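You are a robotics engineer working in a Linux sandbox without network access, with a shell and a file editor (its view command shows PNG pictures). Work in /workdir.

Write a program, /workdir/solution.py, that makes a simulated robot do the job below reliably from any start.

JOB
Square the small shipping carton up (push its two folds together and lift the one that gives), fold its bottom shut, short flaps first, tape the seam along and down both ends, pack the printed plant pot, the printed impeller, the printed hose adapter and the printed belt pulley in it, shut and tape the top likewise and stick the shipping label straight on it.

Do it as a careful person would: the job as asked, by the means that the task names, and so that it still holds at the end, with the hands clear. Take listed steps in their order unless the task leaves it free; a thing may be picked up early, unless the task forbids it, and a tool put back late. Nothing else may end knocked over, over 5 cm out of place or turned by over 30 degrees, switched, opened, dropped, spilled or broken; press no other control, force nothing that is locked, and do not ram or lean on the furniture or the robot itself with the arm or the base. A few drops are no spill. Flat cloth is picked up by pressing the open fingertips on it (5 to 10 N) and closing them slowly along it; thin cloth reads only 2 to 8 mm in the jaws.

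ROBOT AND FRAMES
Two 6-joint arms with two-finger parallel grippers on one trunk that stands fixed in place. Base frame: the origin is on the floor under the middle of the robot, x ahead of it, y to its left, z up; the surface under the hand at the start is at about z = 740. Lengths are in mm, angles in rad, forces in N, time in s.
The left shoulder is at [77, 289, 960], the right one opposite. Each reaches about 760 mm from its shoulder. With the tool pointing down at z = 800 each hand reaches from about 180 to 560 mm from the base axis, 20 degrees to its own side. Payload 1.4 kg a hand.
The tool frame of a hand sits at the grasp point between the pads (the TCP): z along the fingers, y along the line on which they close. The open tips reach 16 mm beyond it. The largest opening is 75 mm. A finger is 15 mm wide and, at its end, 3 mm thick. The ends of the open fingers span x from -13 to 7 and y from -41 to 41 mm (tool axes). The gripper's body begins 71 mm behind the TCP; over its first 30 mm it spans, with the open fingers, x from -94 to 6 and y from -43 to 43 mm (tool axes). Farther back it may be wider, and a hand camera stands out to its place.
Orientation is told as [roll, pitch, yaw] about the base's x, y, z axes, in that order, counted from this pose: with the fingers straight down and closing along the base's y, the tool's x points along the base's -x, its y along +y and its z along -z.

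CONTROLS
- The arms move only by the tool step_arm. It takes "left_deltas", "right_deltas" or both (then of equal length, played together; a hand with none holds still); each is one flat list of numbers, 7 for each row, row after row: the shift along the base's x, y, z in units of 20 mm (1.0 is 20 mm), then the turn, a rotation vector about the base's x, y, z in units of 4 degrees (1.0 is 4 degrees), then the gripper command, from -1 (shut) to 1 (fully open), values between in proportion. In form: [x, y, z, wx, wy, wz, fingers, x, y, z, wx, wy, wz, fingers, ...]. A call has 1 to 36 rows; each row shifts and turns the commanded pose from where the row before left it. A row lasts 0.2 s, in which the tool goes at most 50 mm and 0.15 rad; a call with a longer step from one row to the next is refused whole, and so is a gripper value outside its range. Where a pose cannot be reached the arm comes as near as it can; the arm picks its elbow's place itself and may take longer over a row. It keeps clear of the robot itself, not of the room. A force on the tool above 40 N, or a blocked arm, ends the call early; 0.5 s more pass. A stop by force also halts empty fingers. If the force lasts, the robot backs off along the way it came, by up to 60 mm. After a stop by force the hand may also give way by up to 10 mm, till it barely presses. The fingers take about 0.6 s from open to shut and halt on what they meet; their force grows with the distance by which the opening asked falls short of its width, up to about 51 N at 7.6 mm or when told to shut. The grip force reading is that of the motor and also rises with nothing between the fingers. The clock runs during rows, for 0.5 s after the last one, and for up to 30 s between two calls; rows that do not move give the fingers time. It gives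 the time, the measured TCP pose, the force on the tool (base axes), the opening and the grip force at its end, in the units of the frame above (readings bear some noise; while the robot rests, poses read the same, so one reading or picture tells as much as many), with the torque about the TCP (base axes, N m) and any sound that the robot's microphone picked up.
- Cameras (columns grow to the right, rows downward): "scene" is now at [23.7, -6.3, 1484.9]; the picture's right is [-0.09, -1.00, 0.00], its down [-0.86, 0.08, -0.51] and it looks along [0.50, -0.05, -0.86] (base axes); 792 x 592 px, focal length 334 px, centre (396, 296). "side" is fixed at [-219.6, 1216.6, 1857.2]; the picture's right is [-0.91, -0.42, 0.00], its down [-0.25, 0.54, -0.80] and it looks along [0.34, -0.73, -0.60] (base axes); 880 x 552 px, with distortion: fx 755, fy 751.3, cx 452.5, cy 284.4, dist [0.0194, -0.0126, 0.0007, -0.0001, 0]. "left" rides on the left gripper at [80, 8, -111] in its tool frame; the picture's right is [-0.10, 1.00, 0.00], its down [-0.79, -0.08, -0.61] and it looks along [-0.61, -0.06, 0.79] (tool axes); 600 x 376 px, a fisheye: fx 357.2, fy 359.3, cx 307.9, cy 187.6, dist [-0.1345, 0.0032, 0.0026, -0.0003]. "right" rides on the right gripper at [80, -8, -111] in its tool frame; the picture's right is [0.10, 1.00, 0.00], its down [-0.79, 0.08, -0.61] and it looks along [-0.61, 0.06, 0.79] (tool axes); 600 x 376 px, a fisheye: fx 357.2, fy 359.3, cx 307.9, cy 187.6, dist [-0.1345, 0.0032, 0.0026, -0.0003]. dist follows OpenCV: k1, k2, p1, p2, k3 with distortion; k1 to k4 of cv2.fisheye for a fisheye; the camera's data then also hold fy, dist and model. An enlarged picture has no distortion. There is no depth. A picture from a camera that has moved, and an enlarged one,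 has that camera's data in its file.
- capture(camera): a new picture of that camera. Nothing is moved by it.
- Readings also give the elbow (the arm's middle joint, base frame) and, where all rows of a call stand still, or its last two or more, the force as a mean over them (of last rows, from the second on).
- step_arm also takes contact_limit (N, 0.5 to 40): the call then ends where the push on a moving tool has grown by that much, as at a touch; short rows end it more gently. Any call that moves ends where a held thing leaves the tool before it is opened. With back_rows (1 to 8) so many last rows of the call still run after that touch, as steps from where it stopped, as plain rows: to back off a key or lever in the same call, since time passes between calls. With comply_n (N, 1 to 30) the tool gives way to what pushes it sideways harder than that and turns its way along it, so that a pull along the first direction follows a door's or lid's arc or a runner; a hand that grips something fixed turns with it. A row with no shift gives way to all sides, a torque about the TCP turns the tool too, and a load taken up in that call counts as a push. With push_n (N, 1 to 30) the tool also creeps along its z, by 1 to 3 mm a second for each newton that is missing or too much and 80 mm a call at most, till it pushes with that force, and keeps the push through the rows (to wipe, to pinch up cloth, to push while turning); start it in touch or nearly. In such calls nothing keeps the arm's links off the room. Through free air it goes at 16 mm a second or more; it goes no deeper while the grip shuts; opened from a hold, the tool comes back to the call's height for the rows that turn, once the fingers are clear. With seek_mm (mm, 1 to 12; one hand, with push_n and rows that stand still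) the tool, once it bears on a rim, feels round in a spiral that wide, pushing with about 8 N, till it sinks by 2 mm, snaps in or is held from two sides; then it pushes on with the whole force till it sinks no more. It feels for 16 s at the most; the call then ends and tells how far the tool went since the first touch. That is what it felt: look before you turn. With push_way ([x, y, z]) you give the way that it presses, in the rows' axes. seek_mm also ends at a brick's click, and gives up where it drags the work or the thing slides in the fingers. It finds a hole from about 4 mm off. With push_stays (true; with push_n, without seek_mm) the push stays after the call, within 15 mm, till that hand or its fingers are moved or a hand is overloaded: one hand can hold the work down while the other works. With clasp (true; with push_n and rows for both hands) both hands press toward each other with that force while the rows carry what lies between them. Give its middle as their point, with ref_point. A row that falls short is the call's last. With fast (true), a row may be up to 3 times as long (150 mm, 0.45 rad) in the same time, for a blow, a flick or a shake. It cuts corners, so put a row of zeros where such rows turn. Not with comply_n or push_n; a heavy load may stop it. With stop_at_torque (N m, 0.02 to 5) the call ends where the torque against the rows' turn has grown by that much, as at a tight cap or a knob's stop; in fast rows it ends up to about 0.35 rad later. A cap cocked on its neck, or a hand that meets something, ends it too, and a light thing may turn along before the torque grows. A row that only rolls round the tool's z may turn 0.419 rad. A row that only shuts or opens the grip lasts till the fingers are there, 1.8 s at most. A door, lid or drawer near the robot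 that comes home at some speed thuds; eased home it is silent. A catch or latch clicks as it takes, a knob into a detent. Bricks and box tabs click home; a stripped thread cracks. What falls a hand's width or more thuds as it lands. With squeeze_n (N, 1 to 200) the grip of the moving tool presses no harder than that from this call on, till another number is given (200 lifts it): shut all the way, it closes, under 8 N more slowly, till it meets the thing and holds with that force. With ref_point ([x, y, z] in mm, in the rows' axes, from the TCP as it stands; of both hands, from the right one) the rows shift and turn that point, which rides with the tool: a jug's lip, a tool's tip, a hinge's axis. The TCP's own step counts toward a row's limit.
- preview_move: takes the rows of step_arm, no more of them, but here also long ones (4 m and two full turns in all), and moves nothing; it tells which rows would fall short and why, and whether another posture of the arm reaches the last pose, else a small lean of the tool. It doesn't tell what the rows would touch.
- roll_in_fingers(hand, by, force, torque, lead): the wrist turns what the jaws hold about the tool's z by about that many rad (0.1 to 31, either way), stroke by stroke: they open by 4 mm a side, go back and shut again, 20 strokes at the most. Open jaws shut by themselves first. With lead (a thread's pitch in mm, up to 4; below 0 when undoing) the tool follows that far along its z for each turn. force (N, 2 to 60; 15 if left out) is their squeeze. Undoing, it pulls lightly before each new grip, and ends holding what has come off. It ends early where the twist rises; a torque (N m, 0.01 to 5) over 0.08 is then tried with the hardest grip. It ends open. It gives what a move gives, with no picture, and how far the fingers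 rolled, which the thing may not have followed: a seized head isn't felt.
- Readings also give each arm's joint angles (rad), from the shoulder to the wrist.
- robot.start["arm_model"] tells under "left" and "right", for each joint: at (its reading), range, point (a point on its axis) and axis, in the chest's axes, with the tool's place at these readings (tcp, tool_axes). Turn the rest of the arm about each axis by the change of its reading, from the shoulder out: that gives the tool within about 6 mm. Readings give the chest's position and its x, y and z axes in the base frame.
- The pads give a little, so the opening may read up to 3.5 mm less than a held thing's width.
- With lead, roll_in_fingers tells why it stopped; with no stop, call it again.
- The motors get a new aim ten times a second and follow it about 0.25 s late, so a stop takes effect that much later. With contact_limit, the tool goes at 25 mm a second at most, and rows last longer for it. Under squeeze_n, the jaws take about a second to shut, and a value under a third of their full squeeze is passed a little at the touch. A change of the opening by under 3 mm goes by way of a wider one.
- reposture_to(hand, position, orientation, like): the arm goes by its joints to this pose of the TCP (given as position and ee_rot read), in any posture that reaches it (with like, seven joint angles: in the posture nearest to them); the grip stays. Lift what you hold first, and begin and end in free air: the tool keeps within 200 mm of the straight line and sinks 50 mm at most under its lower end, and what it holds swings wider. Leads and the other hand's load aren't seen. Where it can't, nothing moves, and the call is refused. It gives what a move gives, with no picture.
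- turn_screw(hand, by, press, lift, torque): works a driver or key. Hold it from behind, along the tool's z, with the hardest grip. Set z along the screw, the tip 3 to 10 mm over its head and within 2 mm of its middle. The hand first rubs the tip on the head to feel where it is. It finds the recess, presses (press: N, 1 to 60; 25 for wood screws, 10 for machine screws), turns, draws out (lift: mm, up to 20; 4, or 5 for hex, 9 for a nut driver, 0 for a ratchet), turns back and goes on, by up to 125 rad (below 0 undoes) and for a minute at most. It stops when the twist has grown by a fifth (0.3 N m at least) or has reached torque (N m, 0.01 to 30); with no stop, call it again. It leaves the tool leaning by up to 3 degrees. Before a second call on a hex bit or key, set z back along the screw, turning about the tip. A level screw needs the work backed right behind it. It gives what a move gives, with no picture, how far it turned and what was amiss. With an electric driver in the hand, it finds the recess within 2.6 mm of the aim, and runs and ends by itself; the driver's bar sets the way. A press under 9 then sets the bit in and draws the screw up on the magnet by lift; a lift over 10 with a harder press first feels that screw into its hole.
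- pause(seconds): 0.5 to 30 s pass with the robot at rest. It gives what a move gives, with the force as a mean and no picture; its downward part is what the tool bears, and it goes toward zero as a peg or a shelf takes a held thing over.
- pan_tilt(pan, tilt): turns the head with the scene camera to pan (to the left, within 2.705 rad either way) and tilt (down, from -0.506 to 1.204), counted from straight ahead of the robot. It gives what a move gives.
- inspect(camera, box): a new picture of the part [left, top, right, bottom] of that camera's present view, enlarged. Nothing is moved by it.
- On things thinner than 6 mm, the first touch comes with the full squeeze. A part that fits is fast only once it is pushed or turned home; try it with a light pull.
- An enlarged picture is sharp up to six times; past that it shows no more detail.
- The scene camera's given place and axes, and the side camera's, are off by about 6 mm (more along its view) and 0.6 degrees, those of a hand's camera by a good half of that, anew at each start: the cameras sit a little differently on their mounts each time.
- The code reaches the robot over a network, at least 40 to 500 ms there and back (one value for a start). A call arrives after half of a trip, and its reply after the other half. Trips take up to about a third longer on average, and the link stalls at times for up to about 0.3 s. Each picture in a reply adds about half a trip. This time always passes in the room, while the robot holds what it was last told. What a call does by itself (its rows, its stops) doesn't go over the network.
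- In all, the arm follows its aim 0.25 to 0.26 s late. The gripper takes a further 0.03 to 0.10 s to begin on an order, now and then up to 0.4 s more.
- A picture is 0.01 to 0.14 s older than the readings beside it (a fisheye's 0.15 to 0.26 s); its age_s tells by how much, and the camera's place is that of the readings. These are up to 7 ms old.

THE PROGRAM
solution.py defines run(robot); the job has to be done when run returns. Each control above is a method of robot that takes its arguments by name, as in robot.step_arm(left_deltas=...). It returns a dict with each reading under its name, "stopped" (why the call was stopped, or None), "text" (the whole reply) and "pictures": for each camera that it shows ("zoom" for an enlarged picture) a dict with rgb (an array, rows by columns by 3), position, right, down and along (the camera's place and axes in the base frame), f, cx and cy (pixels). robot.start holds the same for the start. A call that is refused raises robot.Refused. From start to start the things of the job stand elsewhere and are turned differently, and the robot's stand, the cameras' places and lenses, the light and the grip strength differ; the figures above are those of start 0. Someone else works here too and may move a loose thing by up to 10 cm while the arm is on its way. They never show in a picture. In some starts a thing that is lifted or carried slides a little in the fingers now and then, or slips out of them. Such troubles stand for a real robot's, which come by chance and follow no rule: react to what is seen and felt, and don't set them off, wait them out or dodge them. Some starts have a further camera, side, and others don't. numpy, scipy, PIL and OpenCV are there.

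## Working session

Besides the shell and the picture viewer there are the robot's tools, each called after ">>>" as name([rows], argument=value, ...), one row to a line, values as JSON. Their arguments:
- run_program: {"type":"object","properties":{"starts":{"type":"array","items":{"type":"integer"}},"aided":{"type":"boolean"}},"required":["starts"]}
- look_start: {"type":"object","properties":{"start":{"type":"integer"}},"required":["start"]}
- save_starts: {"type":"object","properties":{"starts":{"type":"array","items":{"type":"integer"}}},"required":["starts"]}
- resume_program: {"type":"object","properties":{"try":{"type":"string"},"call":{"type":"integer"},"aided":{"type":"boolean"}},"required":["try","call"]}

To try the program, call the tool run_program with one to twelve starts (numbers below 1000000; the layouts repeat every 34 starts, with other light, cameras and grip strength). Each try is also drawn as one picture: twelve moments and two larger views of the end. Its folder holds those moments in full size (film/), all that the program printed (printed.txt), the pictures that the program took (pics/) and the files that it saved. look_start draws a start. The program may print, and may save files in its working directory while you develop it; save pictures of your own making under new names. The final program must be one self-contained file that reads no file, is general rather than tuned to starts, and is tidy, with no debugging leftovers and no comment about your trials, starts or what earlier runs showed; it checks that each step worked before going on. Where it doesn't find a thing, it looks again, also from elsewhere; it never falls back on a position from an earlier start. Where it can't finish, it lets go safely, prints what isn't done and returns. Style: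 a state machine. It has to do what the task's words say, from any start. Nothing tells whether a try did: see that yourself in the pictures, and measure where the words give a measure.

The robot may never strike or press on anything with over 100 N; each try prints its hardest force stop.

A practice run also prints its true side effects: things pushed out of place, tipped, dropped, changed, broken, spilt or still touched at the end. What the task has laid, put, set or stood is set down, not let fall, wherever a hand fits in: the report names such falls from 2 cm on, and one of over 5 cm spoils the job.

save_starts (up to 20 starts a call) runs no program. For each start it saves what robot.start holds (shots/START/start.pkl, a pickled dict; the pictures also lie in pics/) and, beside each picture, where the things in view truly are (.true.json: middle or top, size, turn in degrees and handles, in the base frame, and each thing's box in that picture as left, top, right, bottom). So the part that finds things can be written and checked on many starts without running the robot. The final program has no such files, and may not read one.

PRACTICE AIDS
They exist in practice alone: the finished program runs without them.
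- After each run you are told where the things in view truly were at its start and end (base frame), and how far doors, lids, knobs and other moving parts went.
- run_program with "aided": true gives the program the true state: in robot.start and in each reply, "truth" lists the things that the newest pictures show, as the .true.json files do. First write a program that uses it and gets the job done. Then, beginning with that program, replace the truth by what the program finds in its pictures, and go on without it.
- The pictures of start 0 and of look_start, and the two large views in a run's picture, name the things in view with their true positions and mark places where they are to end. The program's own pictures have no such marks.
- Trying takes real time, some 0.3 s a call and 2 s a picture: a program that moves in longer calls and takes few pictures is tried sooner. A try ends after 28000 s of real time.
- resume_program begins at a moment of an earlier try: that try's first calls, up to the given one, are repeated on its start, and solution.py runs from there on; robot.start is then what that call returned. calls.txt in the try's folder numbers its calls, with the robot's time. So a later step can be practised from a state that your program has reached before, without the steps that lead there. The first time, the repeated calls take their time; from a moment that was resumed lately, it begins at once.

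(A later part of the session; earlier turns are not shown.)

>>> run_program(starts=[0,2,3,4,8,10,11,15,16,17], aided=true)

```text
start 0: the program ran to its end; ended at 593 s after 276 calls; force stops 0; side effects: none; picture: runs/109_start0/film.png
truly, at the start (base frame, mm): small shipping carton middle [407.0, -21.0, 742.0], turned -72.0 degrees; printed plant pot middle [387.0, 366.0, 764.0], turned 66.0 degrees; small shipping carton inside top [364.0, -34.0, 818.0], turned -72.0 degrees; printed impeller middle [389.0, 205.0, 753.0], turned 149.0 degrees; printed hose adapter middle [301.0, -304.0, 759.0], turned -127.0 degrees; printed belt pulley middle [286.0, -426.0, 751.0], turned -105.0 degrees; shipping label middle [524.0, 278.0, 815.0], turned -57.0 degrees; small shipping carton back bottom flap middle [368.0, -191.0, 751.0], turned to 0.0 degrees (shut 90.0, open 0.0); small shipping carton front bottom flap middle [322.0, -48.0, 742.0], turned to 0.0 degrees (shut 90.0, open 0.0); small shipping carton left bottom flap middle [315.0, -13.0, 748.0], turned to 0.0 degrees (shut 90.0, open 0.0); small shipping carton back wall middle [453.0, -163.0, 751.0], turned to 178.0 degrees (shut 90.0, open 0.0); small shipping carton left wall middle [396.0, 13.0, 748.0], turned to 2.0 degrees (shut 90.0, open 0.0); small shipping carton left top flap middle [477.0, 39.0, 748.0], turned to 0.0 degrees (shut 90.0, open 0.0); small shipping carton back top flap middle [537.0, -136.0, 751.0], turned to 0.0 degrees (shut 90.0, open 0.0); small shipping carton front top flap middle [491.0, 7.0, 742.0], turned to 0.0 degrees (shut 90.0, open 0.0); label feeder middle [546.0, 292.0, 777.0], turned -57.0 degrees
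truly, at the end (base frame, mm): small shipping carton middle [492.0, -26.0, 792.0], turned -95.0 degrees; printed plant pot middle [387.0, 366.0, 764.0], turned 66.0 degrees; small shipping carton inside top [416.0, -20.0, 748.0], turned -95.0 degrees; printed impeller middle [340.0, 235.0, 753.0], turned -177.0 degrees; printed hose adapter middle [301.0, -304.0, 759.0], turned -127.0 degrees; printed belt pulley middle [286.0, -426.0, 751.0], turned -105.0 degrees; shipping label middle [524.0, 278.0, 815.0], turned -57.0 degrees; small shipping carton left top flap middle [425.0, 89.0, 878.0], turned to 0.3 degrees (shut 90.0, open 0.0); small shipping carton right top flap middle [407.0, -134.0, 878.0], turned to 0.4 degrees (shut 90.0, open 0.0)
truly, parts that move: small shipping carton back bottom flap turns from 90 (shut) to 0 (open) degrees: 0 at the start, -0.9 to 89.7 on the way, 89.6 at the end; small shipping carton front bottom flap turns from 90 (shut) to 0 (open) degrees: 0 at the start, -0.1 to 90.9 on the way, 90.7 at the end; small shipping carton left bottom flap turns from 90 (shut) to 0 (open) degrees: 0 at the start, 0 to 167.4 on the way, 101.2 at the end; small shipping carton back wall turns from 90 (shut) to 0 (open) degrees: 178 at the start, 45 to 178 on the way, 92 at the end; small shipping carton left wall turns from 90 (shut) to 0 (open) degrees: 2 at the start, 2 to 135 on the way, 88 at the end; small shipping carton left top flap turns from 90 (shut) to 0 (open) degrees: 0 at the start, 0 to 0.4 on the way, 0.3 at the end; small shipping carton back top flap turns from 90 (shut) to 0 (open) degrees: 0 at the start, -1.3 to 3.8 on the way, 1.1 at the end; small shipping carton front top flap turns from 90 (shut) to 0 (open) degrees: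 0 at the start, -0.6 to 4.3 on the way, -0.6 at the end

start 2: the program ran to its end; ended at 640 s after 306 calls; force stops 0; side effects: none; picture: runs/109_start2/film.png
truly, at the start (base frame, mm): small shipping carton middle [454.0, 68.0, 742.0], turned -83.0 degrees; printed plant pot middle [372.0, 417.0, 764.0], turned 140.0 degrees; small shipping carton inside top [410.0, 63.0, 818.0], turned -83.0 degrees; printed impeller middle [326.0, 281.0, 753.0], turned 72.0 degrees; printed hose adapter middle [308.0, -216.0, 759.0], turned -133.0 degrees; printed belt pulley middle [347.0, -343.0, 751.0], turned 57.0 degrees; shipping label middle [501.0, 313.0, 815.0], turned -60.0 degrees; label feeder middle [524.0, 326.0, 777.0], turned -60.0 degrees; small shipping carton back bottom flap middle [384.0, -91.0, 751.0], turned to 0.0 degrees (shut 90.0, open 0.0); small shipping carton left bottom flap middle [366.0, 93.0, 748.0], turned to 0.0 degrees (shut 90.0, open 0.0); small shipping carton left wall middle [450.0, 103.0, 748.0], turned to 2.0 degrees (shut 90.0, open 0.0); small shipping carton front bottom flap middle [366.0, 57.0, 742.0], turned to 0.0 degrees (shut 90.0, open 0.0); small shipping carton right bottom flap middle [391.0, -126.0, 744.0], turned to -0.0 degrees (shut 90.0, open 0.0); small shipping carton left top flap middle [534.0, 113.0, 748.0], turned to 0.0 degrees (shut 90.0, open 0.0); small shipping carton back wall middle [472.0, -81.0, 751.0], turned to 178.0 degrees (shut 90.0, open 0.0); new nozzle middle [520.0, 486.0, 764.0], turned -90.0 degrees
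truly, at the end (base frame, mm): small shipping carton middle [470.0, -27.0, 792.0], turned -96.0 degrees; printed plant pot middle [372.0, 417.0, 764.0], turned 140.0 degrees; small shipping carton inside top [393.0, -18.0, 748.0], turned -96.0 degrees; printed impeller middle [326.0, 281.0, 753.0], turned 72.0 degrees; printed hose adapter middle [516.0, -445.0, 759.0], turned -149.0 degrees; printed belt pulley middle [428.0, -414.0, 751.0], turned 19.0 degrees; shipping label middle [501.0, 313.0, 815.0], turned -60.0 degrees; small shipping carton right top flap middle [381.0, -132.0, 877.0], turned to -0.0 degrees (shut 90.0, open 0.0); small shipping carton left top flap middle [405.0, 90.0, 877.0], turned to 1.4 degrees (shut 90.0, open 0.0)
truly, parts that move: small shipping carton back bottom flap turns from 90 (shut) to 0 (open) degrees: 0 at the start, -2 to 90.7 on the way, 90.5 at the end; small shipping carton left bottom flap turns from 90 (shut) to 0 (open) degrees: 0 at the start, 0 to 156.7 on the way, 93 at the end; small shipping carton left wall turns from 90 (shut) to 0 (open) degrees: 2 at the start, 2 to 89.8 on the way, 88.4 at the end; small shipping carton front bottom flap turns from 90 (shut) to 0 (open) degrees: 0 at the start, -0.1 to 90.6 on the way, 90.4 at the end; small shipping carton right bottom flap turns from 90 (shut) to 0 (open) degrees: -0 at the start, -0 to 165.9 on the way, 97.1 at the end; small shipping carton left top flap turns from 90 (shut) to 0 (open) degrees: 0 at the start, 0 to 2.3 on the way, 1.4 at the end; small shipping carton back wall turns from 90 (shut) to 0 (open) degrees: 178 at the start, 45 to 178 on the way, 91.6 at the end; small shipping carton right wall turns from 90 (shut) to 0 (open) degrees: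 2 at the start, 2 to 135 on the way, 88.4 at the end

start 3: the program ran to its end; ended at 757 s after 377 calls; force stops 0; side effects: none; picture: runs/109_start3/film.png
truly, at the start (base frame, mm): small shipping carton middle [519.0, 15.0, 742.0], turned -102.0 degrees; printed plant pot middle [420.0, 312.0, 764.0], turned 91.0 degrees; small shipping carton inside top [476.0, 24.0, 818.0], turned -102.0 degrees; printed impeller middle [529.0, 199.0, 753.0], turned 3.0 degrees; printed hose adapter middle [406.0, -279.0, 759.0], turned 134.0 degrees; printed belt pulley middle [431.0, -377.0, 751.0], turned -23.0 degrees; shipping label middle [636.0, 269.0, 815.0], turned -54.0 degrees; steel thumb nut middle [450.0, 600.0, 749.0], turned -90.0 degrees; small shipping carton back bottom flap middle [402.0, -114.0, 751.0], turned to 0.0 degrees (shut 90.0, open 0.0); cooling duct middle [455.0, 482.0, 750.0], turned -90.0 degrees; small shipping carton right bottom flap middle [399.0, -149.0, 744.0], turned to -0.0 degrees (shut 90.0, open 0.0); small shipping carton back wall middle [489.0, -132.0, 751.0], turned to 178.0 degrees (shut 90.0, open 0.0); small shipping carton front bottom flap middle [432.0, 33.0, 742.0], turned to 0.0 degrees (shut 90.0, open 0.0); silicone heater cover middle [540.0, 470.0, 751.0], turned -90.0 degrees; small shipping carton left bottom flap middle [443.0, 67.0, 748.0], turned to 0.0 degrees (shut 90.0, open 0.0); small shipping carton back top flap middle [576.0, -150.0, 751.0], turned to 0.0 degrees (shut 90.0, open 0.0)
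truly, at the end (base frame, mm): small shipping carton middle [447.0, 2.0, 895.0], turned -90.0 degrees; printed plant pot middle [420.0, 312.0, 764.0], turned 91.0 degrees; small shipping carton inside top [492.0, 2.0, 819.0], turned -90.0 degrees; printed impeller middle [527.0, 322.0, 753.0], turned -12.0 degrees; printed hose adapter middle [418.0, -464.0, 759.0], turned 61.0 degrees; printed belt pulley middle [431.0, -377.0, 751.0], turned -23.0 degrees; shipping label middle [636.0, 269.0, 815.0], turned -54.0 degrees; small shipping carton front top flap middle [358.0, 1.0, 894.0], turned to 1.4 degrees (shut 90.0, open 0.0); small shipping carton right top flap middle [363.0, -108.0, 819.0], turned to 0.0 degrees (shut 90.0, open 0.0)
truly, parts that move: small shipping carton back bottom flap turns from 90 (shut) to 0 (open) degrees: 0 at the start, -1.5 to 90.6 on the way, 89.9 at the end; small shipping carton right bottom flap turns from 90 (shut) to 0 (open) degrees: -0 at the start, -0 to 172 on the way, 102.1 at the end; small shipping carton back wall turns from 90 (shut) to 0 (open) degrees: 178 at the start, 45 to 178 on the way, 88.5 at the end; small shipping carton front bottom flap turns from 90 (shut) to 0 (open) degrees: 0 at the start, -0.1 to 90.9 on the way, 90.6 at the end; small shipping carton left bottom flap turns from 90 (shut) to 0 (open) degrees: 0 at the start, 0 to 157.8 on the way, 93.6 at the end; small shipping carton back top flap turns from 90 (shut) to 0 (open) degrees: 0 at the start, 0 to 1.9 on the way, 1.3 at the end; small shipping carton left wall turns from 90 (shut) to 0 (open) degrees: 2 at the start, 2 to 135 on the way, 91.5 at the end; small shipping carton left top flap turns from 90 (shut) to 0 (open) degrees: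 0 at the start, 0 to 0.4 on the way, 0.3 at the end

start 4: the program ran to its end; ended at 630 s after 320 calls; force stops 0; side effects: none; picture: runs/109_start4/film.png
truly, at the start (base frame, mm): printed plant pot middle [419.0, 220.0, 764.0], turned -177.0 degrees; small shipping carton inside top [445.0, 47.0, 818.0], turned -114.0 degrees; printed impeller middle [504.0, 391.0, 753.0], turned -45.0 degrees; printed hose adapter middle [356.0, -278.0, 759.0], turned -85.0 degrees; printed belt pulley middle [362.0, -364.0, 751.0], turned 75.0 degrees; shipping label middle [663.0, 262.0, 815.0], turned -16.0 degrees; small shipping carton back bottom flap middle [344.0, -73.0, 751.0], turned to 0.0 degrees (shut 90.0, open 0.0); small shipping carton back wall middle [426.0, -109.0, 751.0], turned to 178.0 degrees (shut 90.0, open 0.0); small shipping carton left bottom flap middle [422.0, 95.0, 748.0], turned to 0.0 degrees (shut 90.0, open 0.0); small shipping carton front bottom flap middle [404.0, 64.0, 742.0], turned to 0.0 degrees (shut 90.0, open 0.0); small shipping carton right top flap middle [490.0, -175.0, 744.0], turned to -0.0 degrees (shut 90.0, open 0.0); small shipping carton back top flap middle [507.0, -144.0, 751.0], turned to 0.0 degrees (shut 90.0, open 0.0); small shipping carton left wall middle [500.0, 61.0, 748.0], turned to 2.0 degrees (shut 90.0, open 0.0); small shipping carton left top flap middle [577.0, 27.0, 748.0], turned to 0.0 degrees (shut 90.0, open 0.0); small shipping carton front top flap middle [567.0, -7.0, 742.0], turned to 0.0 degrees (shut 90.0, open 0.0); cooling duct middle [405.0, 482.0, 750.0], turned -90.0 degrees
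truly, at the end (base frame, mm): small shipping carton middle [491.0, 1.0, 792.0], turned -90.0 degrees; printed plant pot middle [340.0, 314.0, 764.0], turned -146.0 degrees; small shipping carton inside top [414.0, 1.0, 748.0], turned -90.0 degrees; printed impeller middle [504.0, 391.0, 753.0], turned -45.0 degrees; printed hose adapter middle [458.0, -474.0, 759.0], turned -142.0 degrees; printed belt pulley middle [428.0, -328.0, 751.0], turned 127.0 degrees; shipping label middle [663.0, 262.0, 815.0], turned -16.0 degrees; small shipping carton right top flap middle [415.0, -111.0, 877.0], turned to 0.0 degrees (shut 90.0, open 0.0); small shipping carton left top flap middle [414.0, 112.0, 877.0], turned to 1.4 degrees (shut 90.0, open 0.0)
truly, parts that move: small shipping carton back bottom flap turns from 90 (shut) to 0 (open) degrees: 0 at the start, -1 to 91.1 on the way, 90.8 at the end; small shipping carton back wall turns from 90 (shut) to 0 (open) degrees: 178 at the start, 45 to 178 on the way, 90 at the end; small shipping carton left bottom flap turns from 90 (shut) to 0 (open) degrees: 0 at the start, 0 to 152.3 on the way, 99 at the end; small shipping carton front bottom flap turns from 90 (shut) to 0 (open) degrees: 0 at the start, -0.1 to 91.1 on the way, 90.9 at the end; small shipping carton right top flap turns from 90 (shut) to 0 (open) degrees: -0 at the start, -0 to -0 on the way, 0 at the end; small shipping carton back top flap turns from 90 (shut) to 0 (open) degrees: 0 at the start, 0 to 1.3 on the way, 1.3 at the end; small shipping carton left wall turns from 90 (shut) to 0 (open) degrees: 2 at the start, 2 to 135 on the way, 90 at the end; small shipping carton left top flap turns from 90 (shut) to 0 (open) degrees: 0 at the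 start, 0 to 2.4 on the way, 1.4 at the end

start 8: the program ran to its end; ended at 672 s after 306 calls; force stops 0; side effects: none; picture: runs/109_start8/film.png
truly, at the start (base frame, mm): small shipping carton middle [424.0, -26.0, 742.0], turned -79.0 degrees; printed plant pot middle [364.0, 359.0, 764.0], turned -7.0 degrees; small shipping carton inside top [380.0, -34.0, 818.0], turned -79.0 degrees; printed impeller middle [611.0, 130.0, 753.0], turned 91.0 degrees; printed hose adapter middle [311.0, -262.0, 759.0], turned 70.0 degrees; printed belt pulley middle [319.0, -412.0, 751.0], turned -21.0 degrees; shipping label middle [567.0, 278.0, 815.0], turned -43.0 degrees; small shipping carton back bottom flap middle [365.0, -190.0, 751.0], turned to 0.0 degrees (shut 90.0, open 0.0); cooling duct middle [355.0, 482.0, 750.0], turned -90.0 degrees; steel thumb nut middle [350.0, 600.0, 749.0], turned -90.0 degrees; small shipping carton back wall middle [452.0, -173.0, 751.0], turned to 178.0 degrees (shut 90.0, open 0.0); silicone heater cover middle [440.0, 470.0, 751.0], turned -90.0 degrees; small shipping carton front bottom flap middle [337.0, -43.0, 742.0], turned to 0.0 degrees (shut 90.0, open 0.0); small shipping carton left bottom flap middle [334.0, -7.0, 748.0], turned to 0.0 degrees (shut 90.0, open 0.0); clogged nozzle middle [520.0, 484.0, 764.0], turned -90.0 degrees; small shipping carton back top flap middle [539.0, -157.0, 751.0], turned to 0.0 degrees (shut 90.0, open 0.0)
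truly, at the end (base frame, mm): small shipping carton middle [497.0, 45.0, 792.0], turned -88.0 degrees; printed plant pot middle [364.0, 359.0, 764.0], turned -7.0 degrees; small shipping carton inside top [421.0, 43.0, 748.0], turned -88.0 degrees; printed impeller middle [312.0, 236.0, 753.0], turned 64.0 degrees; printed hose adapter middle [295.0, -244.0, 759.0], turned 90.0 degrees; printed belt pulley middle [319.0, -412.0, 751.0], turned -21.0 degrees; shipping label middle [567.0, 278.0, 815.0], turned -43.0 degrees; small shipping carton left top flap middle [417.0, 151.0, 877.0], turned to 1.4 degrees (shut 90.0, open 0.0); small shipping carton right top flap middle [425.0, -71.0, 877.0], turned to 1.4 degrees (shut 90.0, open 0.0); small shipping carton back top flap middle [345.0, 34.0, 881.0], turned to 1.3 degrees (shut 90.0, open 0.0); small shipping carton front top flap middle [496.0, 45.0, 881.0], turned to 1.4 degrees (shut 90.0, open 0.0)
truly, parts that move: small shipping carton back bottom flap turns from 90 (shut) to 0 (open) degrees: 0 at the start, -2.3 to 90.7 on the way, 90.5 at the end; small shipping carton back wall turns from 90 (shut) to 0 (open) degrees: 178 at the start, 45 to 178 on the way, 92.3 at the end; small shipping carton front bottom flap turns from 90 (shut) to 0 (open) degrees: 0 at the start, -0.1 to 90.8 on the way, 90.6 at the end; small shipping carton left bottom flap turns from 90 (shut) to 0 (open) degrees: 0 at the start, 0 to 172 on the way, 102.5 at the end; small shipping carton back top flap turns from 90 (shut) to 0 (open) degrees: 0 at the start, -1.4 to 1.3 on the way, 1.3 at the end; small shipping carton left top flap turns from 90 (shut) to 0 (open) degrees: 0 at the start, 0 to 5.6 on the way, 1.4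 at the end; small shipping carton front top flap turns from 90 (shut) to 0 (open) degrees: 0 at the start, -0.8 to 13.6 on the way, 1.4 at the end; small shipping carton left wall turns from 90 (shut) to 0 (open) degrees: 2 at the start, 2 to 135 on the way, 87.7 at the end

start 10: the program ran to its end; ended at 397 s after 220 calls; force stops 0; side effects: order box back bottom is still touched; order box front bottom is still touched; picture: runs/109_start10/film.png
truly, at the start (base frame, mm): small shipping carton middle [450.0, -9.0, 742.0], turned -58.0 degrees; printed plant pot middle [410.0, 309.0, 764.0], turned 88.0 degrees; small shipping carton inside top [412.0, -32.0, 818.0], turned -58.0 degrees; printed impeller middle [358.0, 207.0, 753.0], turned 123.0 degrees; printed hose adapter middle [365.0, -257.0, 759.0], turned 107.0 degrees; printed belt pulley middle [350.0, -423.0, 751.0], turned 85.0 degrees; shipping label middle [613.0, 323.0, 815.0], turned -10.0 degrees; cooling duct middle [405.0, 532.0, 750.0], turned -90.0 degrees; small shipping carton front bottom flap middle [375.0, -56.0, 742.0], turned to 0.0 degrees (shut 90.0, open 0.0); small shipping carton left bottom flap middle [360.0, -24.0, 748.0], turned to 0.0 degrees (shut 90.0, open 0.0); steel thumb nut middle [400.0, 650.0, 749.0], turned -90.0 degrees; silicone heater cover middle [490.0, 520.0, 751.0], turned -90.0 degrees; small shipping carton back bottom flap middle [454.0, -183.0, 751.0], turned to 0.0 degrees (shut 90.0, open 0.0); small shipping carton left wall middle [432.0, 21.0, 748.0], turned to 2.0 degrees (shut 90.0, open 0.0); clogged nozzle middle [570.0, 534.0, 764.0], turned -90.0 degrees; new nozzle middle [570.0, 486.0, 764.0], turned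 -90.0 degrees
truly, at the end (base frame, mm): small shipping carton middle [396.0, -141.0, 866.0], turned -44.0 degrees; printed plant pot middle [361.0, 336.0, 764.0], turned 93.0 degrees; small shipping carton inside top [449.0, -85.0, 911.0], turned -44.0 degrees; printed impeller middle [358.0, 207.0, 753.0], turned 123.0 degrees; printed hose adapter middle [366.0, -331.0, 759.0], turned 93.0 degrees; printed belt pulley middle [350.0, -423.0, 751.0], turned 85.0 degrees; shipping label middle [613.0, 323.0, 815.0], turned -10.0 degrees; small shipping carton left bottom flap middle [397.0, -37.0, 908.0], turned to 98.5 degrees (shut 90.0, open 0.0); small shipping carton left wall middle [370.0, -10.0, 866.0], turned to 87.4 degrees (shut 90.0, open 0.0); small shipping carton back bottom flap middle [480.0, -62.0, 917.0], turned to 90.5 degrees (shut 90.0, open 0.0); small shipping carton front bottom flap middle [422.0, -113.0, 917.0], turned to 90.2 degrees (shut 90.0, open 0.0); small shipping carton back wall middle [507.0, -34.0, 866.0], turned to 92.6 degrees (shut 90.0, open 0.0); small shipping carton left top flap middle [371.0, -10.0, 781.0], turned to 0.3 degrees (shut 90.0, open 0.0); small shipping carton right bottom flap middle [506.0, -137.0, 908.0], turned to 97.2 degrees (shut 90.0, open 0.0); small shipping carton back top flap middle [507.0, -34.0, 778.0], turned to -0.5 degrees (shut 90.0, open 0.0); small shipping carton front top flap middle [397.0, -140.0, 778.0], turned to 2.1 degrees (shut 90.0, open 0.0)
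truly, parts that move: small shipping carton front bottom flap turns from 90 (shut) to 0 (open) degrees: 0 at the start, -0.1 to 90.7 on the way, 90.2 at the end; small shipping carton left bottom flap turns from 90 (shut) to 0 (open) degrees: 0 at the start, 0 to 163 on the way, 98.5 at the end; small shipping carton back bottom flap turns from 90 (shut) to 0 (open) degrees: 0 at the start, -3.5 to 90.5 on the way, 90.5 at the end; small shipping carton left wall turns from 90 (shut) to 0 (open) degrees: 2 at the start, 2 to 135 on the way, 87.4 at the end; small shipping carton back wall turns from 90 (shut) to 0 (open) degrees: 178 at the start, 45 to 178 on the way, 92.6 at the end; small shipping carton back top flap turns from 90 (shut) to 0 (open) degrees: 0 at the start, -0.5 to 1.4 on the way, -0.5 at the end; small shipping carton front top flap turns from 90 (shut) to 0 (open) degrees: 0 at the start, -0.4 to 2.2 on the way, 2.1 at the end; small shipping carton left top flap turns from 90 (shut) to 0 (open) degrees: 0 at the start, 0 to 0.4 on the way, 0.3 at the end

start 11: the program ran to its end; ended at 679 s after 270 calls; force stops 0; side effects: none; picture: runs/109_start11/film.png
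truly, at the start (base frame, mm): small shipping carton middle [430.0, 35.0, 742.0], turned -90.0 degrees; printed plant pot middle [314.0, 305.0, 764.0], turned 136.0 degrees; small shipping carton inside top [385.0, 35.0, 818.0], turned -90.0 degrees; printed impeller middle [428.0, 319.0, 753.0], turned -107.0 degrees; printed hose adapter middle [330.0, -281.0, 759.0], turned -151.0 degrees; printed belt pulley middle [325.0, -386.0, 751.0], turned 62.0 degrees; shipping label middle [542.0, 257.0, 815.0], turned -45.0 degrees; small shipping carton back bottom flap middle [341.0, -115.0, 751.0], turned to 0.0 degrees (shut 90.0, open 0.0); steel thumb nut middle [350.0, 600.0, 749.0], turned -90.0 degrees; cooling duct middle [355.0, 482.0, 750.0], turned -90.0 degrees; small shipping carton back wall middle [430.0, -115.0, 751.0], turned to 178.0 degrees (shut 90.0, open 0.0); small shipping carton front bottom flap middle [341.0, 35.0, 742.0], turned to 0.0 degrees (shut 90.0, open 0.0); silicone heater cover middle [440.0, 470.0, 751.0], turned -90.0 degrees; small shipping carton left bottom flap middle [345.0, 70.0, 748.0], turned to 0.0 degrees (shut 90.0, open 0.0); small shipping carton back top flap middle [519.0, -115.0, 751.0], turned to 0.0 degrees (shut 90.0, open 0.0); small shipping carton left wall middle [430.0, 70.0, 748.0], turned to 2.0 degrees (shut 90.0, open 0.0)
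truly, at the end (base frame, mm): small shipping carton middle [477.0, 0.0, 792.0], turned -93.0 degrees; printed plant pot middle [314.0, 305.0, 764.0], turned 136.0 degrees; small shipping carton inside top [401.0, 4.0, 748.0], turned -93.0 degrees; printed impeller middle [428.0, 319.0, 753.0], turned -107.0 degrees; printed hose adapter middle [317.0, -466.0, 759.0], turned -143.0 degrees; printed belt pulley middle [325.0, -386.0, 751.0], turned 62.0 degrees; shipping label middle [542.0, 257.0, 815.0], turned -45.0 degrees; small shipping carton left top flap middle [407.0, 112.0, 877.0], turned to 0.3 degrees (shut 90.0, open 0.0); small shipping carton right top flap middle [394.0, -110.0, 877.0], turned to 0.4 degrees (shut 90.0, open 0.0); small shipping carton back top flap middle [324.0, 2.0, 881.0], turned to 1.2 degrees (shut 90.0, open 0.0)
truly, parts that move: small shipping carton back bottom flap turns from 90 (shut) to 0 (open) degrees: 0 at the start, -2 to 90.7 on the way, 90.5 at the end; small shipping carton back wall turns from 90 (shut) to 0 (open) degrees: 178 at the start, 45 to 178 on the way, 92.6 at the end; small shipping carton front bottom flap turns from 90 (shut) to 0 (open) degrees: 0 at the start, -0.1 to 90.6 on the way, 90.5 at the end; small shipping carton left bottom flap turns from 90 (shut) to 0 (open) degrees: 0 at the start, 0 to 167.6 on the way, 99.7 at the end; small shipping carton back top flap turns from 90 (shut) to 0 (open) degrees: 0 at the start, 0 to 1.4 on the way, 1.2 at the end; small shipping carton left wall turns from 90 (shut) to 0 (open) degrees: 2 at the start, 2 to 135 on the way, 87.4 at the end; small shipping carton front top flap turns from 90 (shut) to 0 (open) degrees: 0 at the start, -0.2 to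 3.6 on the way, -0 at the end; small shipping carton left top flap turns from 90 (shut) to 0 (open) degrees: 0 at the start, 0 to 0.4 on the way, 0.3 at the end

start 15: the program ran to its end; ended at 914 s after 451 calls; force stops 0; side effects: none; picture: runs/109_start15/film.png
truly, at the start (base frame, mm): small shipping carton middle [480.0, 85.0, 742.0], turned -90.0 degrees; printed plant pot middle [341.0, 229.0, 764.0], turned 101.0 degrees; small shipping carton inside top [435.0, 85.0, 818.0], turned -90.0 degrees; printed impeller middle [431.0, 282.0, 753.0], turned -127.0 degrees; printed hose adapter middle [349.0, -258.0, 759.0], turned -133.0 degrees; printed belt pulley middle [324.0, -354.0, 751.0], turned 83.0 degrees; shipping label middle [592.0, 307.0, 815.0], turned -45.0 degrees; small shipping carton back bottom flap middle [391.0, -65.0, 751.0], turned to 0.0 degrees (shut 90.0, open 0.0); small shipping carton left bottom flap middle [395.0, 120.0, 748.0], turned to 0.0 degrees (shut 90.0, open 0.0); small shipping carton front bottom flap middle [391.0, 85.0, 742.0], turned to 0.0 degrees (shut 90.0, open 0.0); small shipping carton back wall middle [480.0, -65.0, 751.0], turned to 178.0 degrees (shut 90.0, open 0.0); small shipping carton left wall middle [480.0, 120.0, 748.0], turned to 2.0 degrees (shut 90.0, open 0.0); small shipping carton left top flap middle [565.0, 120.0, 748.0], turned to 0.0 degrees (shut 90.0, open 0.0); small shipping carton back top flap middle [569.0, -65.0, 751.0], turned to 0.0 degrees (shut 90.0, open 0.0); label feeder middle [611.0, 326.0, 777.0], turned -45.0 degrees; small shipping carton front top flap middle [569.0, 85.0, 742.0], turned to 0.0 degrees (shut 90.0, open 0.0)
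truly, at the end (base frame, mm): small shipping carton middle [387.0, -204.0, 792.0], turned 119.0 degrees; printed plant pot middle [333.0, 335.0, 764.0], turned 122.0 degrees; small shipping carton inside top [454.0, -166.0, 748.0], turned 119.0 degrees; printed impeller middle [416.0, 336.0, 753.0], turned -117.0 degrees; printed hose adapter middle [400.0, -330.0, 759.0], turned -147.0 degrees; printed belt pulley middle [324.0, -354.0, 751.0], turned 83.0 degrees; shipping label middle [592.0, 307.0, 815.0], turned -45.0 degrees; small shipping carton front top flap middle [386.0, -204.0, 881.0], turned to -1.0 degrees (shut 90.0, open 0.0); small shipping carton left top flap middle [507.0, -260.0, 877.0], turned to 0.8 degrees (shut 90.0, open 0.0); small shipping carton back top flap middle [517.0, -123.0, 881.0], turned to 1.1 degrees (shut 90.0, open 0.0); small shipping carton right top flap middle [398.0, -67.0, 877.0], turned to 1.3 degrees (shut 90.0, open 0.0); small shipping carton left wall middle [507.0, -261.0, 792.0], turned to 87.5 degrees (shut 90.0, open 0.0)
truly, parts that move: small shipping carton back bottom flap turns from 90 (shut) to 0 (open) degrees: 0 at the start, -2.1 to 90.8 on the way, 90.3 at the end; small shipping carton left bottom flap turns from 90 (shut) to 0 (open) degrees: 0 at the start, 0 to 169.7 on the way, 99 at the end; small shipping carton front bottom flap turns from 90 (shut) to 0 (open) degrees: 0 at the start, -0.1 to 90.7 on the way, 90.3 at the end; small shipping carton back wall turns from 90 (shut) to 0 (open) degrees: 178 at the start, 45 to 178 on the way, 92.5 at the end; small shipping carton left wall turns from 90 (shut) to 0 (open) degrees: 2 at the start, 2 to 135 on the way, 87.5 at the end; small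 shipping carton left top flap turns from 90 (shut) to 0 (open) degrees: 0 at the start, 0 to 2.8 on the way, 0.8 at the end; small shipping carton back top flap turns from 90 (shut) to 0 (open) degrees: 0 at the start, -2 to 2 on the way, 1.1 at the end; small shipping carton front top flap turns from 90 (shut) to 0 (open) degrees: 0 at the start, -1.3 to 6.8 on the way, -1 at the end

start 16: the program ran to its end; ended at 1035 s after 494 calls; force stops 0; side effects: none; picture: runs/109_start16/film.png
truly, at the start (base frame, mm): small shipping carton middle [515.0, 75.0, 742.0], turned -101.0 degrees; printed plant pot middle [428.0, 347.0, 764.0], turned -81.0 degrees; small shipping carton inside top [472.0, 84.0, 818.0], turned -101.0 degrees; printed impeller middle [437.0, 246.0, 753.0], turned 29.0 degrees; printed hose adapter middle [360.0, -237.0, 759.0], turned -86.0 degrees; printed belt pulley middle [372.0, -363.0, 751.0], turned -109.0 degrees; shipping label middle [573.0, 331.0, 815.0], turned -36.0 degrees; small shipping carton back bottom flap middle [400.0, -55.0, 751.0], turned to 0.0 degrees (shut 90.0, open 0.0); small shipping carton right bottom flap middle [397.0, -91.0, 744.0], turned to -0.0 degrees (shut 90.0, open 0.0); cooling duct middle [405.0, 532.0, 750.0], turned -90.0 degrees; steel thumb nut middle [400.0, 650.0, 749.0], turned -90.0 degrees; small shipping carton back wall middle [487.0, -72.0, 751.0], turned to 178.0 degrees (shut 90.0, open 0.0); silicone heater cover middle [490.0, 520.0, 751.0], turned -90.0 degrees; small shipping carton front bottom flap middle [428.0, 92.0, 742.0], turned to 0.0 degrees (shut 90.0, open 0.0); small shipping carton left bottom flap middle [438.0, 126.0, 748.0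], turned to 0.0 degrees (shut 90.0, open 0.0); small shipping carton back top flap middle [574.0, -89.0, 751.0], turned to 0.0 degrees (shut 90.0, open 0.0)
truly, at the end (base frame, mm): small shipping carton middle [392.0, -143.0, 866.0], turned -40.0 degrees; printed plant pot middle [428.0, 347.0, 764.0], turned -81.0 degrees; small shipping carton inside top [441.0, -84.0, 911.0], turned -40.0 degrees; printed impeller middle [366.0, 308.0, 753.0], turned 129.0 degrees; printed hose adapter middle [415.0, -328.0, 759.0], turned -135.0 degrees; printed belt pulley middle [500.0, -466.0, 751.0], turned -105.0 degrees; shipping label middle [573.0, 331.0, 815.0], turned -36.0 degrees; small shipping carton front bottom flap middle [416.0, -114.0, 917.0], turned to 90.5 degrees (shut 90.0, open 0.0); small shipping carton right bottom flap middle [502.0, -133.0, 904.0], turned to 103.8 degrees (shut 90.0, open 0.0); small shipping carton back bottom flap middle [471.0, -59.0, 917.0], turned to 90.7 degrees (shut 90.0, open 0.0); small shipping carton left bottom flap middle [386.0, -40.0, 907.0], turned to 99.6 degrees (shut 90.0, open 0.0); small shipping carton right wall middle [530.0, -158.0, 866.0], turned to 87.4 degrees (shut 90.0, open 0.0)
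truly, parts that move: small shipping carton back bottom flap turns from 90 (shut) to 0 (open) degrees: 0 at the start, -1.2 to 90.7 on the way, 90.7 at the end; small shipping carton right bottom flap turns from 90 (shut) to 0 (open) degrees: -0 at the start, -0 to 172 on the way, 103.8 at the end; small shipping carton back wall turns from 90 (shut) to 0 (open) degrees: 178 at the start, 45 to 178 on the way, 92.6 at the end; small shipping carton front bottom flap turns from 90 (shut) to 0 (open) degrees: 0 at the start, -0.1 to 90.6 on the way, 90.5 at the end; small shipping carton left bottom flap turns from 90 (shut) to 0 (open) degrees: 0 at the start, 0 to 165.3 on the way, 99.6 at the end; small shipping carton back top flap turns from 90 (shut) to 0 (open) degrees: 0 at the start, -0.4 to 1.9 on the way, 0.6 at the end; small shipping carton left wall turns from 90 (shut) to 0 (open) degrees: 2 at the start, 2 to 135 on the way, 87.4 at the end; small shipping carton left top flap turns from 90 (shut) to 0 (open) degrees: 0 at the start, 0 to 0.4 on the way, 0.2 at the end

start 17: the program ran to its end; ended at 689 s after 325 calls; force stops 0; side effects: none; picture: runs/109_start17/film.png
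truly, at the start (base frame, mm): printed plant pot middle [361.0, 273.0, 764.0], turned 36.0 degrees; small shipping carton inside top [432.0, 97.0, 818.0], turned -98.0 degrees; printed impeller middle [660.0, 44.0, 753.0], turned -171.0 degrees; printed hose adapter middle [352.0, -256.0, 759.0], turned 139.0 degrees; printed belt pulley middle [336.0, -368.0, 751.0], turned 158.0 degrees; shipping label middle [598.0, 307.0, 815.0], turned -72.0 degrees; small shipping carton back bottom flap middle [367.0, -46.0, 751.0], turned to 0.0 degrees (shut 90.0, open 0.0); small shipping carton right bottom flap middle [366.0, -81.0, 744.0], turned to -0.0 degrees (shut 90.0, open 0.0); small shipping carton left bottom flap middle [397.0, 137.0, 748.0], turned to 0.0 degrees (shut 90.0, open 0.0); small shipping carton front bottom flap middle [388.0, 103.0, 742.0], turned to 0.0 degrees (shut 90.0, open 0.0); small shipping carton left wall middle [481.0, 125.0, 748.0], turned to 2.0 degrees (shut 90.0, open 0.0); small shipping carton back wall middle [455.0, -58.0, 751.0], turned to 178.0 degrees (shut 90.0, open 0.0); small shipping carton right wall middle [450.0, -93.0, 744.0], turned to 2.0 degrees (shut 90.0, open 0.0); small shipping carton left top flap middle [565.0, 113.0, 748.0], turned to 0.0 degrees (shut 90.0, open 0.0); small shipping carton right top flap middle [534.0, -105.0, 744.0], turned to -0.0 degrees (shut 90.0, open 0.0); small shipping carton back top flap middle [543.0, -70.0, 751.0], turned to 0.0 degrees (shut 90.0, open 0.0)
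truly, at the end (base frame, mm): small shipping carton middle [470.0, 5.0, 792.0], turned -89.0 degrees; printed plant pot middle [366.0, 335.0, 764.0], turned 48.0 degrees; small shipping carton inside top [393.0, 4.0, 748.0], turned -89.0 degrees; printed impeller middle [475.0, 310.0, 753.0], turned -163.0 degrees; printed hose adapter middle [372.0, -447.0, 759.0], turned 105.0 degrees; printed belt pulley middle [336.0, -368.0, 751.0], turned 158.0 degrees; shipping label middle [598.0, 307.0, 815.0], turned -72.0 degrees; small shipping carton left top flap middle [392.0, 113.0, 877.0], turned to 0.3 degrees (shut 90.0, open 0.0); small shipping carton right top flap middle [394.0, -111.0, 877.0], turned to -0.0 degrees (shut 90.0, open 0.0)
truly, parts that move: small shipping carton back bottom flap turns from 90 (shut) to 0 (open) degrees: 0 at the start, -3.1 to 90.7 on the way, 90.5 at the end; small shipping carton right bottom flap turns from 90 (shut) to 0 (open) degrees: -0 at the start, -0 to 170.8 on the way, 100.8 at the end; small shipping carton left bottom flap turns from 90 (shut) to 0 (open) degrees: 0 at the start, 0 to 170.4 on the way, 100.7 at the end; small shipping carton front bottom flap turns from 90 (shut) to 0 (open) degrees: 0 at the start, -0.1 to 90.7 on the way, 90.6 at the end; small shipping carton left wall turns from 90 (shut) to 0 (open) degrees: 2 at the start, 2 to 135 on the way, 87.4 at the end; small shipping carton back wall turns from 90 (shut) to 0 (open) degrees: 178 at the start, 45 to 178 on the way, 92.6 at the end; small shipping carton right wall turns from 90 (shut) to 0 (open) degrees: 2 at the start, 2 to 135 on the way, 87.4 at the end; small shipping carton left top flap turns from 90 (shut) to 0 (open) degrees: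 0 at the start, 0 to 0.4 on the way, 0.3 at the end
```

```bash
cd /workdir; N=5 ./sm 109
```

```text
=== 109_start0: sv mr fg align align square su su C S L tape ct to to to to spl ! spl ! spl ! spl ! spl stopped 
    #235 ##  spread_long_flaps: the move ended early: a pose was out of reach
    #246 ##  spread_long_flaps: the move ended early: a pose was out of reach
    #257 ##  spread_long_flaps: the move ended early: a pose was out of reach
    #268 ##  spread_long_flaps: the move ended early: a pose was out of reach
=== 109_start10: sv mr fg align align align square su square_again su su C S L tape ! tape ! tape ! tape ! tape stopped 
    #188 ##  tape: the right hand cannot reach [ 602. -410.  831.]
    #196 ##  tape: the right hand cannot reach [ 602. -410.  831.]
    #204 ##  tape: the right hand cannot reach [ 602. -410.  831.]
    #212 ##  tape: the right hand cannot reach [ 602. -410.  831.]
=== 109_start11: sv mr fg align align square su su C S L tape ct to to to to spl ! spl ! spl ! spl ! spl stopped 
    #229 ##  spread_long_flaps: the move ended early: a pose was out of reach
    #240 ##  spread_long_flaps: the move ended early: a pose was out of reach
    #251 ##  spread_long_flaps: the move ended early: a pose was out of reach
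    #262 ##  spread_long_flaps: the move ended early: a pose was out of reach
=== 109_start15: sv mr fg align align square su su C S L tape reL tape reL tape ! tape ! tape ! tape end 
    #348 ##  tape: the roller did not bear on the carton
    #384 ##  tape: the roller did not bear on the carton
    #396 ##  tape: something stands where the hand is to go
    #451 ##  Not done: tape its bottom; pack the parts; fold its top shut; tape its top; put the tape gun back; stick the label on
=== 109_start16: sv mr fg align align square su su C S L tape reL tape reL reL tape reL tape reL reL end 
    #494 ##  Not done: tape its bottom; pack the parts; fold its top shut; tape its top; stick the label on
=== 109_start17: sv mr fg align align square su su C S L ! reL tape ct to to to spl ! spl ! spl ! spl ! spl stopped 
    #179 ##  fold_long_flaps: the move ended early: a pose was out of reach
    #284 ##  spread_long_flaps: the move ended early: a pose was out of reach
    #295 ##  spread_long_flaps: the move ended early: a pose was out of reach
    #306 ##  spread_long_flaps: the move ended early: a pose was out of reach
    #317 ##  spread_long_flaps: the move ended early: a pose was out of reach
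=== 109_start2: sv mr ! mr fg align align square su su C S L tape ct to to to to spl ! spl ! spl ! spl ! spl stopped 
    #33 ##  make_room: the hose adapter was not under the hand
    #265 ##  spread_long_flaps: the move ended early: a pose was out of reach
    #276 ##  spread_long_flaps: the move ended early: a pose was out of reach
    #287 ##  spread_long_flaps: the move ended early: a pose was out of reach
    #298 ##  spread_long_flaps: the move ended early: a pose was out of reach
=== 109_start3: sv mr fg align align square su su C S L tape ct to to to to to to to to to to to end 
    #377 ##  Not done: pack the parts; fold its top shut; tape its top; stick the label on
=== 109_start4: sv mr fg align align square su su C S L tape ct to to to to spl ! spl ! spl ! spl ! spl stopped 
    #279 ##  spread_long_flaps: the move ended early: a pose was out of reach
    #290 ##  spread_long_flaps: the move ended early: a pose was out of reach
    #301 ##  spread_long_flaps: the move ended early: a pose was out of reach
    #312 ##  spread_long_flaps: the move ended early: a pose was out of reach
=== 109_start8: sv mr fg align align square su su C S L tape ct to to to to to spl ! spl ! spl ! spl ! spl stopped 
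    #265 ##  spread_long_flaps: the move ended early: a pose was out of reach
    #276 ##  spread_long_flaps: the move ended early: a pose was out of reach
    #287 ##  spread_long_flaps: the move ended early: a pose was out of reach
    #298 ##  spread_long_flaps: the move ended early: a pose was out of reach
```

```bash
cd /workdir && grep -A12 -m1 "^== spread_long" runs/109_start0/log.txt | cut -c1-230; grep -h -m1 -A8 "^== spread_long" runs/109_start{4,17,8}/log.txt | grep "!" | cut -c1-230; ./lf 109 start3 '== turn_over' | cut -c1-150 | head -90
```

```text
== spread_long_flaps call 232
   > fit_carton #233 416,-23,86 [ 1.8 -0.7] q0.98 | C 492,-26,792 y-95.0 t90 in 416,-20,748 lt=0 rt=0
#234 501s spread:764 tra |l 466,-26,962 e4,0,1 F1,0,0 w0.0
   ! right hand out of reach, approached as far as the arm can: row 15 (row 15: the arm would meet the other arm; short by 11.0 mm and 0.017 rad)
#235 505s spread:764 tra |r 363,-35,990 e0,0,0 F0,0,2 w0.0
##  spread_long_flaps: the move ended early: a pose was out of reach
== recover call 235
   ! left hand out of reach, approached as far as the arm can: row 5 (row 5: joint 4 at its end (1 is at the shoulder); short by 5.0 mm and 0.0 rad)
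#237 509s draw_back:120 dra |l 470,-26,1003 e0,0,0 F-2,2,1 w0.0
#238 510s draw_back:120 dra |r 360,-39,1043 e-1,1,-1 F-6,-5,-5 w0.0
#239 516s let_go:101 tra |l 390,306,1228 e-4,6,8 F2,2,5 w0.0
   > resync left -4,6,8 -> 0,0,0 time_s: 517.5 left_position: [378.0, 300.3, 1223.9] left_ee_
#241 520s let_go:101 tra |r 396,-295,1218 e2,5,-2 F2,1,3 w0.0
   ! right hand out of reach, approached as far as the arm can: row 14 (row 14: the arm would meet the other arm; short by 16.0 mm and 0.052 rad)
   ! right hand out of reach, approached as far as the arm can: row 16 (row 16: the arm would meet the other arm; short by 31.0 mm and 0.087 rad)
=== /workdir/runs/109_start3
== turn_over call 227
   > fit_carton #228 487,-54,150 [] q0.94 | C 443,-119,866 y-33.0 t90
   > find_posture #228 upside down
   > fit_carton #229 482,-55,147 [] q0.97 | C 443,-119,866 y-33.0 t90
#230 486s slide:344 tra |l 409,-7,955 e1,1,-1 F0,0,1 |r 554,-109,957 e-2,-6,1 F-4,-2,-2
   > fit_carton #231 483,-56,147 [] q0.97 | C 443,-119,866 y-33.0 t90
#234 496s slide:352 sli |l 434,88,914 e-4,0,-1 F-1,-1,7 |r 438,-90,924 e0,-2,-1 F5,1,5
#235 498s slide:354 sli |l 437,87,956 e-1,-1,-5 F-2,1,-3 |r 436,-94,956 e-2,-6,-5 F-4,-2,-5
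#236 501s slide:355 tra |l 393,298,1219 e-1,-2,-1 F0,-3,0 |r 392,-305,1221 e-2,-5,1 F0,2,0
== turn_over call 236
   > fit_carton #237 445,-12,97 [] q0.95 | C 365,-21,866 y-85.0 t90
   > find_posture #237 upside down
   > fit_carton #238 440,-13,96 [] q0.95 | C 365,-21,866 y-85.0 t90
#239 506s clasp:457 tra |l 416,125,885 e1,1,-1 F-4,-2,2 w61.9 |r 440,-152,887 e1,-3,1 F1,0,2 w61.6
   > fit_carton #240 439,-13,96 [] q0.96 | C 365,-21,866 y-85.0 t90
#241 507s clasp:459 cla |l 415,123,860 e-1,1,-1 F-4,2,4 w61.9 |r 437,-149,862 e-3,-2,1 F-4,-2,5 w61.6
#242 509s clasp:461 cla |l 418,102,866 e2,2,5 F-3,11,6 w61.9 |r 438,-132,864 e-2,-7,3 F0,-9,1 w61.6
#243 516s carry_cart:479 car |l 435,118,858 e3,1,-3 F-6,2,2 w61.9 |r 424,-119,859 e-8,-1,-2 F-8,-1,3 w61.6
#244 518s carry_cart:480 car |l 445,116,847 e13,-1,23 F0,6,5 w61.6 |r 432,-119,845 e0,-2,21 F-2,-6,5 w61.6
#245 520s unclasp:485 unc |l 432,144,837 e0,-2,-1 F-1,-2,-1 w61.9 |r 428,-146,837 e-4,-1,-1 F-5,3,2 w61.6
#246 526s unclasp:486 tra |l 395,300,1217 e1,0,-3 F-1,0,-4 w61.9 |r 394,-302,1216 e0,-2,-4 F3,-2,4 w61.6
== turn_over call 246
   > fit_carton #247 388,-3,90 [] q0.95 | C 430,-3,895 y-90.0 t180
   > find_posture #247 backwards
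   > fit_carton #248 361,-4,90 [] q0.95 | C 430,-3,895 y-90.0 t180
   > fit_carton #248 361,-3,90 [] q0.96 | C 430,-3,895 y-90.0 t180
#249 530s slide:344 tra |l 362,87,930 e2,2,1 F2,0,3
#250 533s slide:344 tra |r 364,-94,935 e3,-3,6 F-4,-3,-2
   > fit_carton #251 361,-3,90 [] q0.97 | C 430,-3,895 y-90.0 t180
#254 541s slide:352 sli |l 441,87,889 e3,-1,-1 F-8,2,3 |r 435,-93,899 e-3,-5,-1 F-2,0,4
#255 543s slide:354 sli |l 438,87,930 e0,-1,-4 F0,0,-2 |r 436,-90,931 e-2,-2,-3 F-1,-1,-3
#256 546s slide:355 tra |l 397,299,1217 e3,-1,-3 F0,0,-6 |r 394,-302,1219 e0,-2,-1 F0,1,0
== turn_over call 256
   > fit_carton #257 466,0,88 [] q0.93 | C 508,-2,895 y-92.0 t180
   > find_posture #257 lying
   > fit_carton #258 509,-2,88 [] q0.94 | C 508,-2,895 y-92.0 t180
   > fit_carton #258 509,-2,88 [] q0.94 | C 508,-2,895 y-92.0 t180
#259 550s slide:344 tra |l 513,85,928 e0,0,-1 F-1,1,0
#260 553s slide:344 tra |r 504,-93,930 e-2,-3,1 F-3,-1,-1
   > fit_carton #261 509,-2,88 [] q0.95 | C 508,-2,895 y-92.0 t180
#264 561s slide:352 sli |l 441,86,894 e3,-2,1 F0,2,4 |r 434,-89,904 e-4,-1,-1 F-3,-2,4
#265 563s slide:354 sli |l 439,87,929 e1,-1,-5 F0,0,-2 |r 436,-91,931 e-2,-3,-3 F-4,-3,-2
#266 566s slide:355 tra |l 395,296,1220 e1,-4,0 F-1,-2,-4 |r 393,-300,1220 e-1,0,0 F-1,1,-2
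== turn_over call 266
   > fit_carton #267 402,2,90 [] q0.95 | C 444,2,895 y-90.0 t180
   > find_posture #267 backwards
   > fit_carton #268 374,1,90 [] q0.96 | C 444,2,895 y-90.0 t180
   > fit_carton #268 374,1,90 [] q0.96 | C 444,2,895 y-90.0 t180
#269 570s slide:344 tra |l 377,89,930 e3,0,1 F0,1,2
#270 573s slide:344 tra |r 371,-90,933 e-3,-3,4 F1,-1,1
   > fit_carton #271 375,1,90 [] q0.97 | C 444,2,895 y-90.0 t180
#274 580s slide:352 sli |l 442,87,889 e4,-1,-1 F-4,2,3 |r 435,-92,899 e-3,-4,-1 F-4,-1,4
#275 582s slide:354 sli |l 439,88,929 e1,0,-5 F-1,1,-1 |r 436,-91,931 e-2,-3,-3 F0,0,-2
#276 586s slide:355 tra |l 394,295,1218 e1,-5,-2 F0,-2,-2 |r 390,-300,1220 e-4,0,0 F-1,0,-5
== turn_over call 276
   > fit_carton #277 468,1,88 [] q0.93 | C 509,-2,895 y-92.0 t180
   > find_posture #277 lying
   > fit_carton #278 511,-2,88 [] q0.94 | C 509,-2,895 y-92.0 t180
   > fit_carton #278 511,-2,88 [] q0.94 | C 509,-2,895 y-92.0 t180
#279 590s slide:344 tra |l 515,88,930 e1,2,1 F-7,4,-3
#280 593s slide:344 tra |r 506,-91,929 e-2,-1,0 F0,0,1
   > fit_carton #281 511,-2,88 [] q0.95 | C 509,-2,895 y-92.0 t180
#284 601s slide:352 sli |l 442,87,896 e4,-1,2 F5,-1,6 |r 437,-88,905 e-1,0,1 F5,2,6
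#285 603s slide:354 sli |l 440,89,930 e2,1,-4 F-2,1,-1 |r 436,-92,929 e-2,-4,-5 F4,2,-1
#286 606s slide:355 tra |l 397,299,1220 e3,-1,0 F2,0,6 |r 393,-300,1215 e0,0,-5 F-1,1,-4
== turn_over call 286
   > fit_carton #287 407,1,89 [] q0.95 | C 449,1,895 y-90.0 t180
   > find_posture #287 backwards
   > fit_carton #288 379,1,90 [] q0.96 | C 449,1,895 y-90.0 t180
   > fit_carton #288 379,1,89 [] q0.96 | C 449,1,895 y-90.0 t180
#289 610s slide:344 tra |l 381,90,929 e1,2,0 F4,-2,1
#290 613s slide:344 tra |r 374,-90,929 e-4,-2,0 F-5,-4,-2
   > fit_carton #291 380,1,90 [] q0.97 | C 449,1,895 y-90.0 t180
#294 620s slide:352 sli |l 440,88,888 e2,0,-2 F-5,1,3 |r 436,-92,898 e-2,-4,-2 F-7,-2,3
#295 622s slide:354 sli |l 436,89,929 e-2,1,-5 F1,0,-2 |r 434,-90,931 e-4,-2,-3 F-1,-1,-3
#296 625s slide:355 tra |l 397,299,1218 e3,-1,-2 F-1,-1,-4 |r 392,-300,1219 e-2,0,-1 F2,2,3
== turn_over call 296
   > fit_carton #297 468,1,89 [] q0.93 | C 510,-1,895 y-91.0 t180
   > find_posture #297 lying
   > fit_carton #298 511,-1,89 [] q0.94 | C 510,-1,895 y-91.0 t180
   > fit_carton #298 511,-1,89 [] q0.94 | C 510,-1,895 y-91.0 t180
#299 629s slide:344 tra |l 515,90,928 e2,3,-1 F-2,2,1
#300 632s slide:344 tra |r 506,-94,929 e-3,-5,0 F-5,-2,-2
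   > fit_carton #301 511,-1,89 [] q0.95 | C 510,-1,895 y-91.0 t180
#304 640s slide:352 sli |l 440,88,893 e2,0,-1 F4,-3,5 |r 434,-89,903 e-4,-1,-1 F6,2,7
#305 642s slide:354 sli |l 437,89,930 e-1,1,-4 F2,0,-2 |r 436,-91,928 e-2,-3,-6 F0,0,-1
#306 645s slide:355 tra |l 395,300,1219 e1,0,-1 F3,-1,5 |r 391,-298,1217 e-3,2,-3 F2,-3,4
== turn_over call 306
   > fit_carton #307 398,1,90 [] q0.95 | C 440,1,895 y-91.0 t180
```

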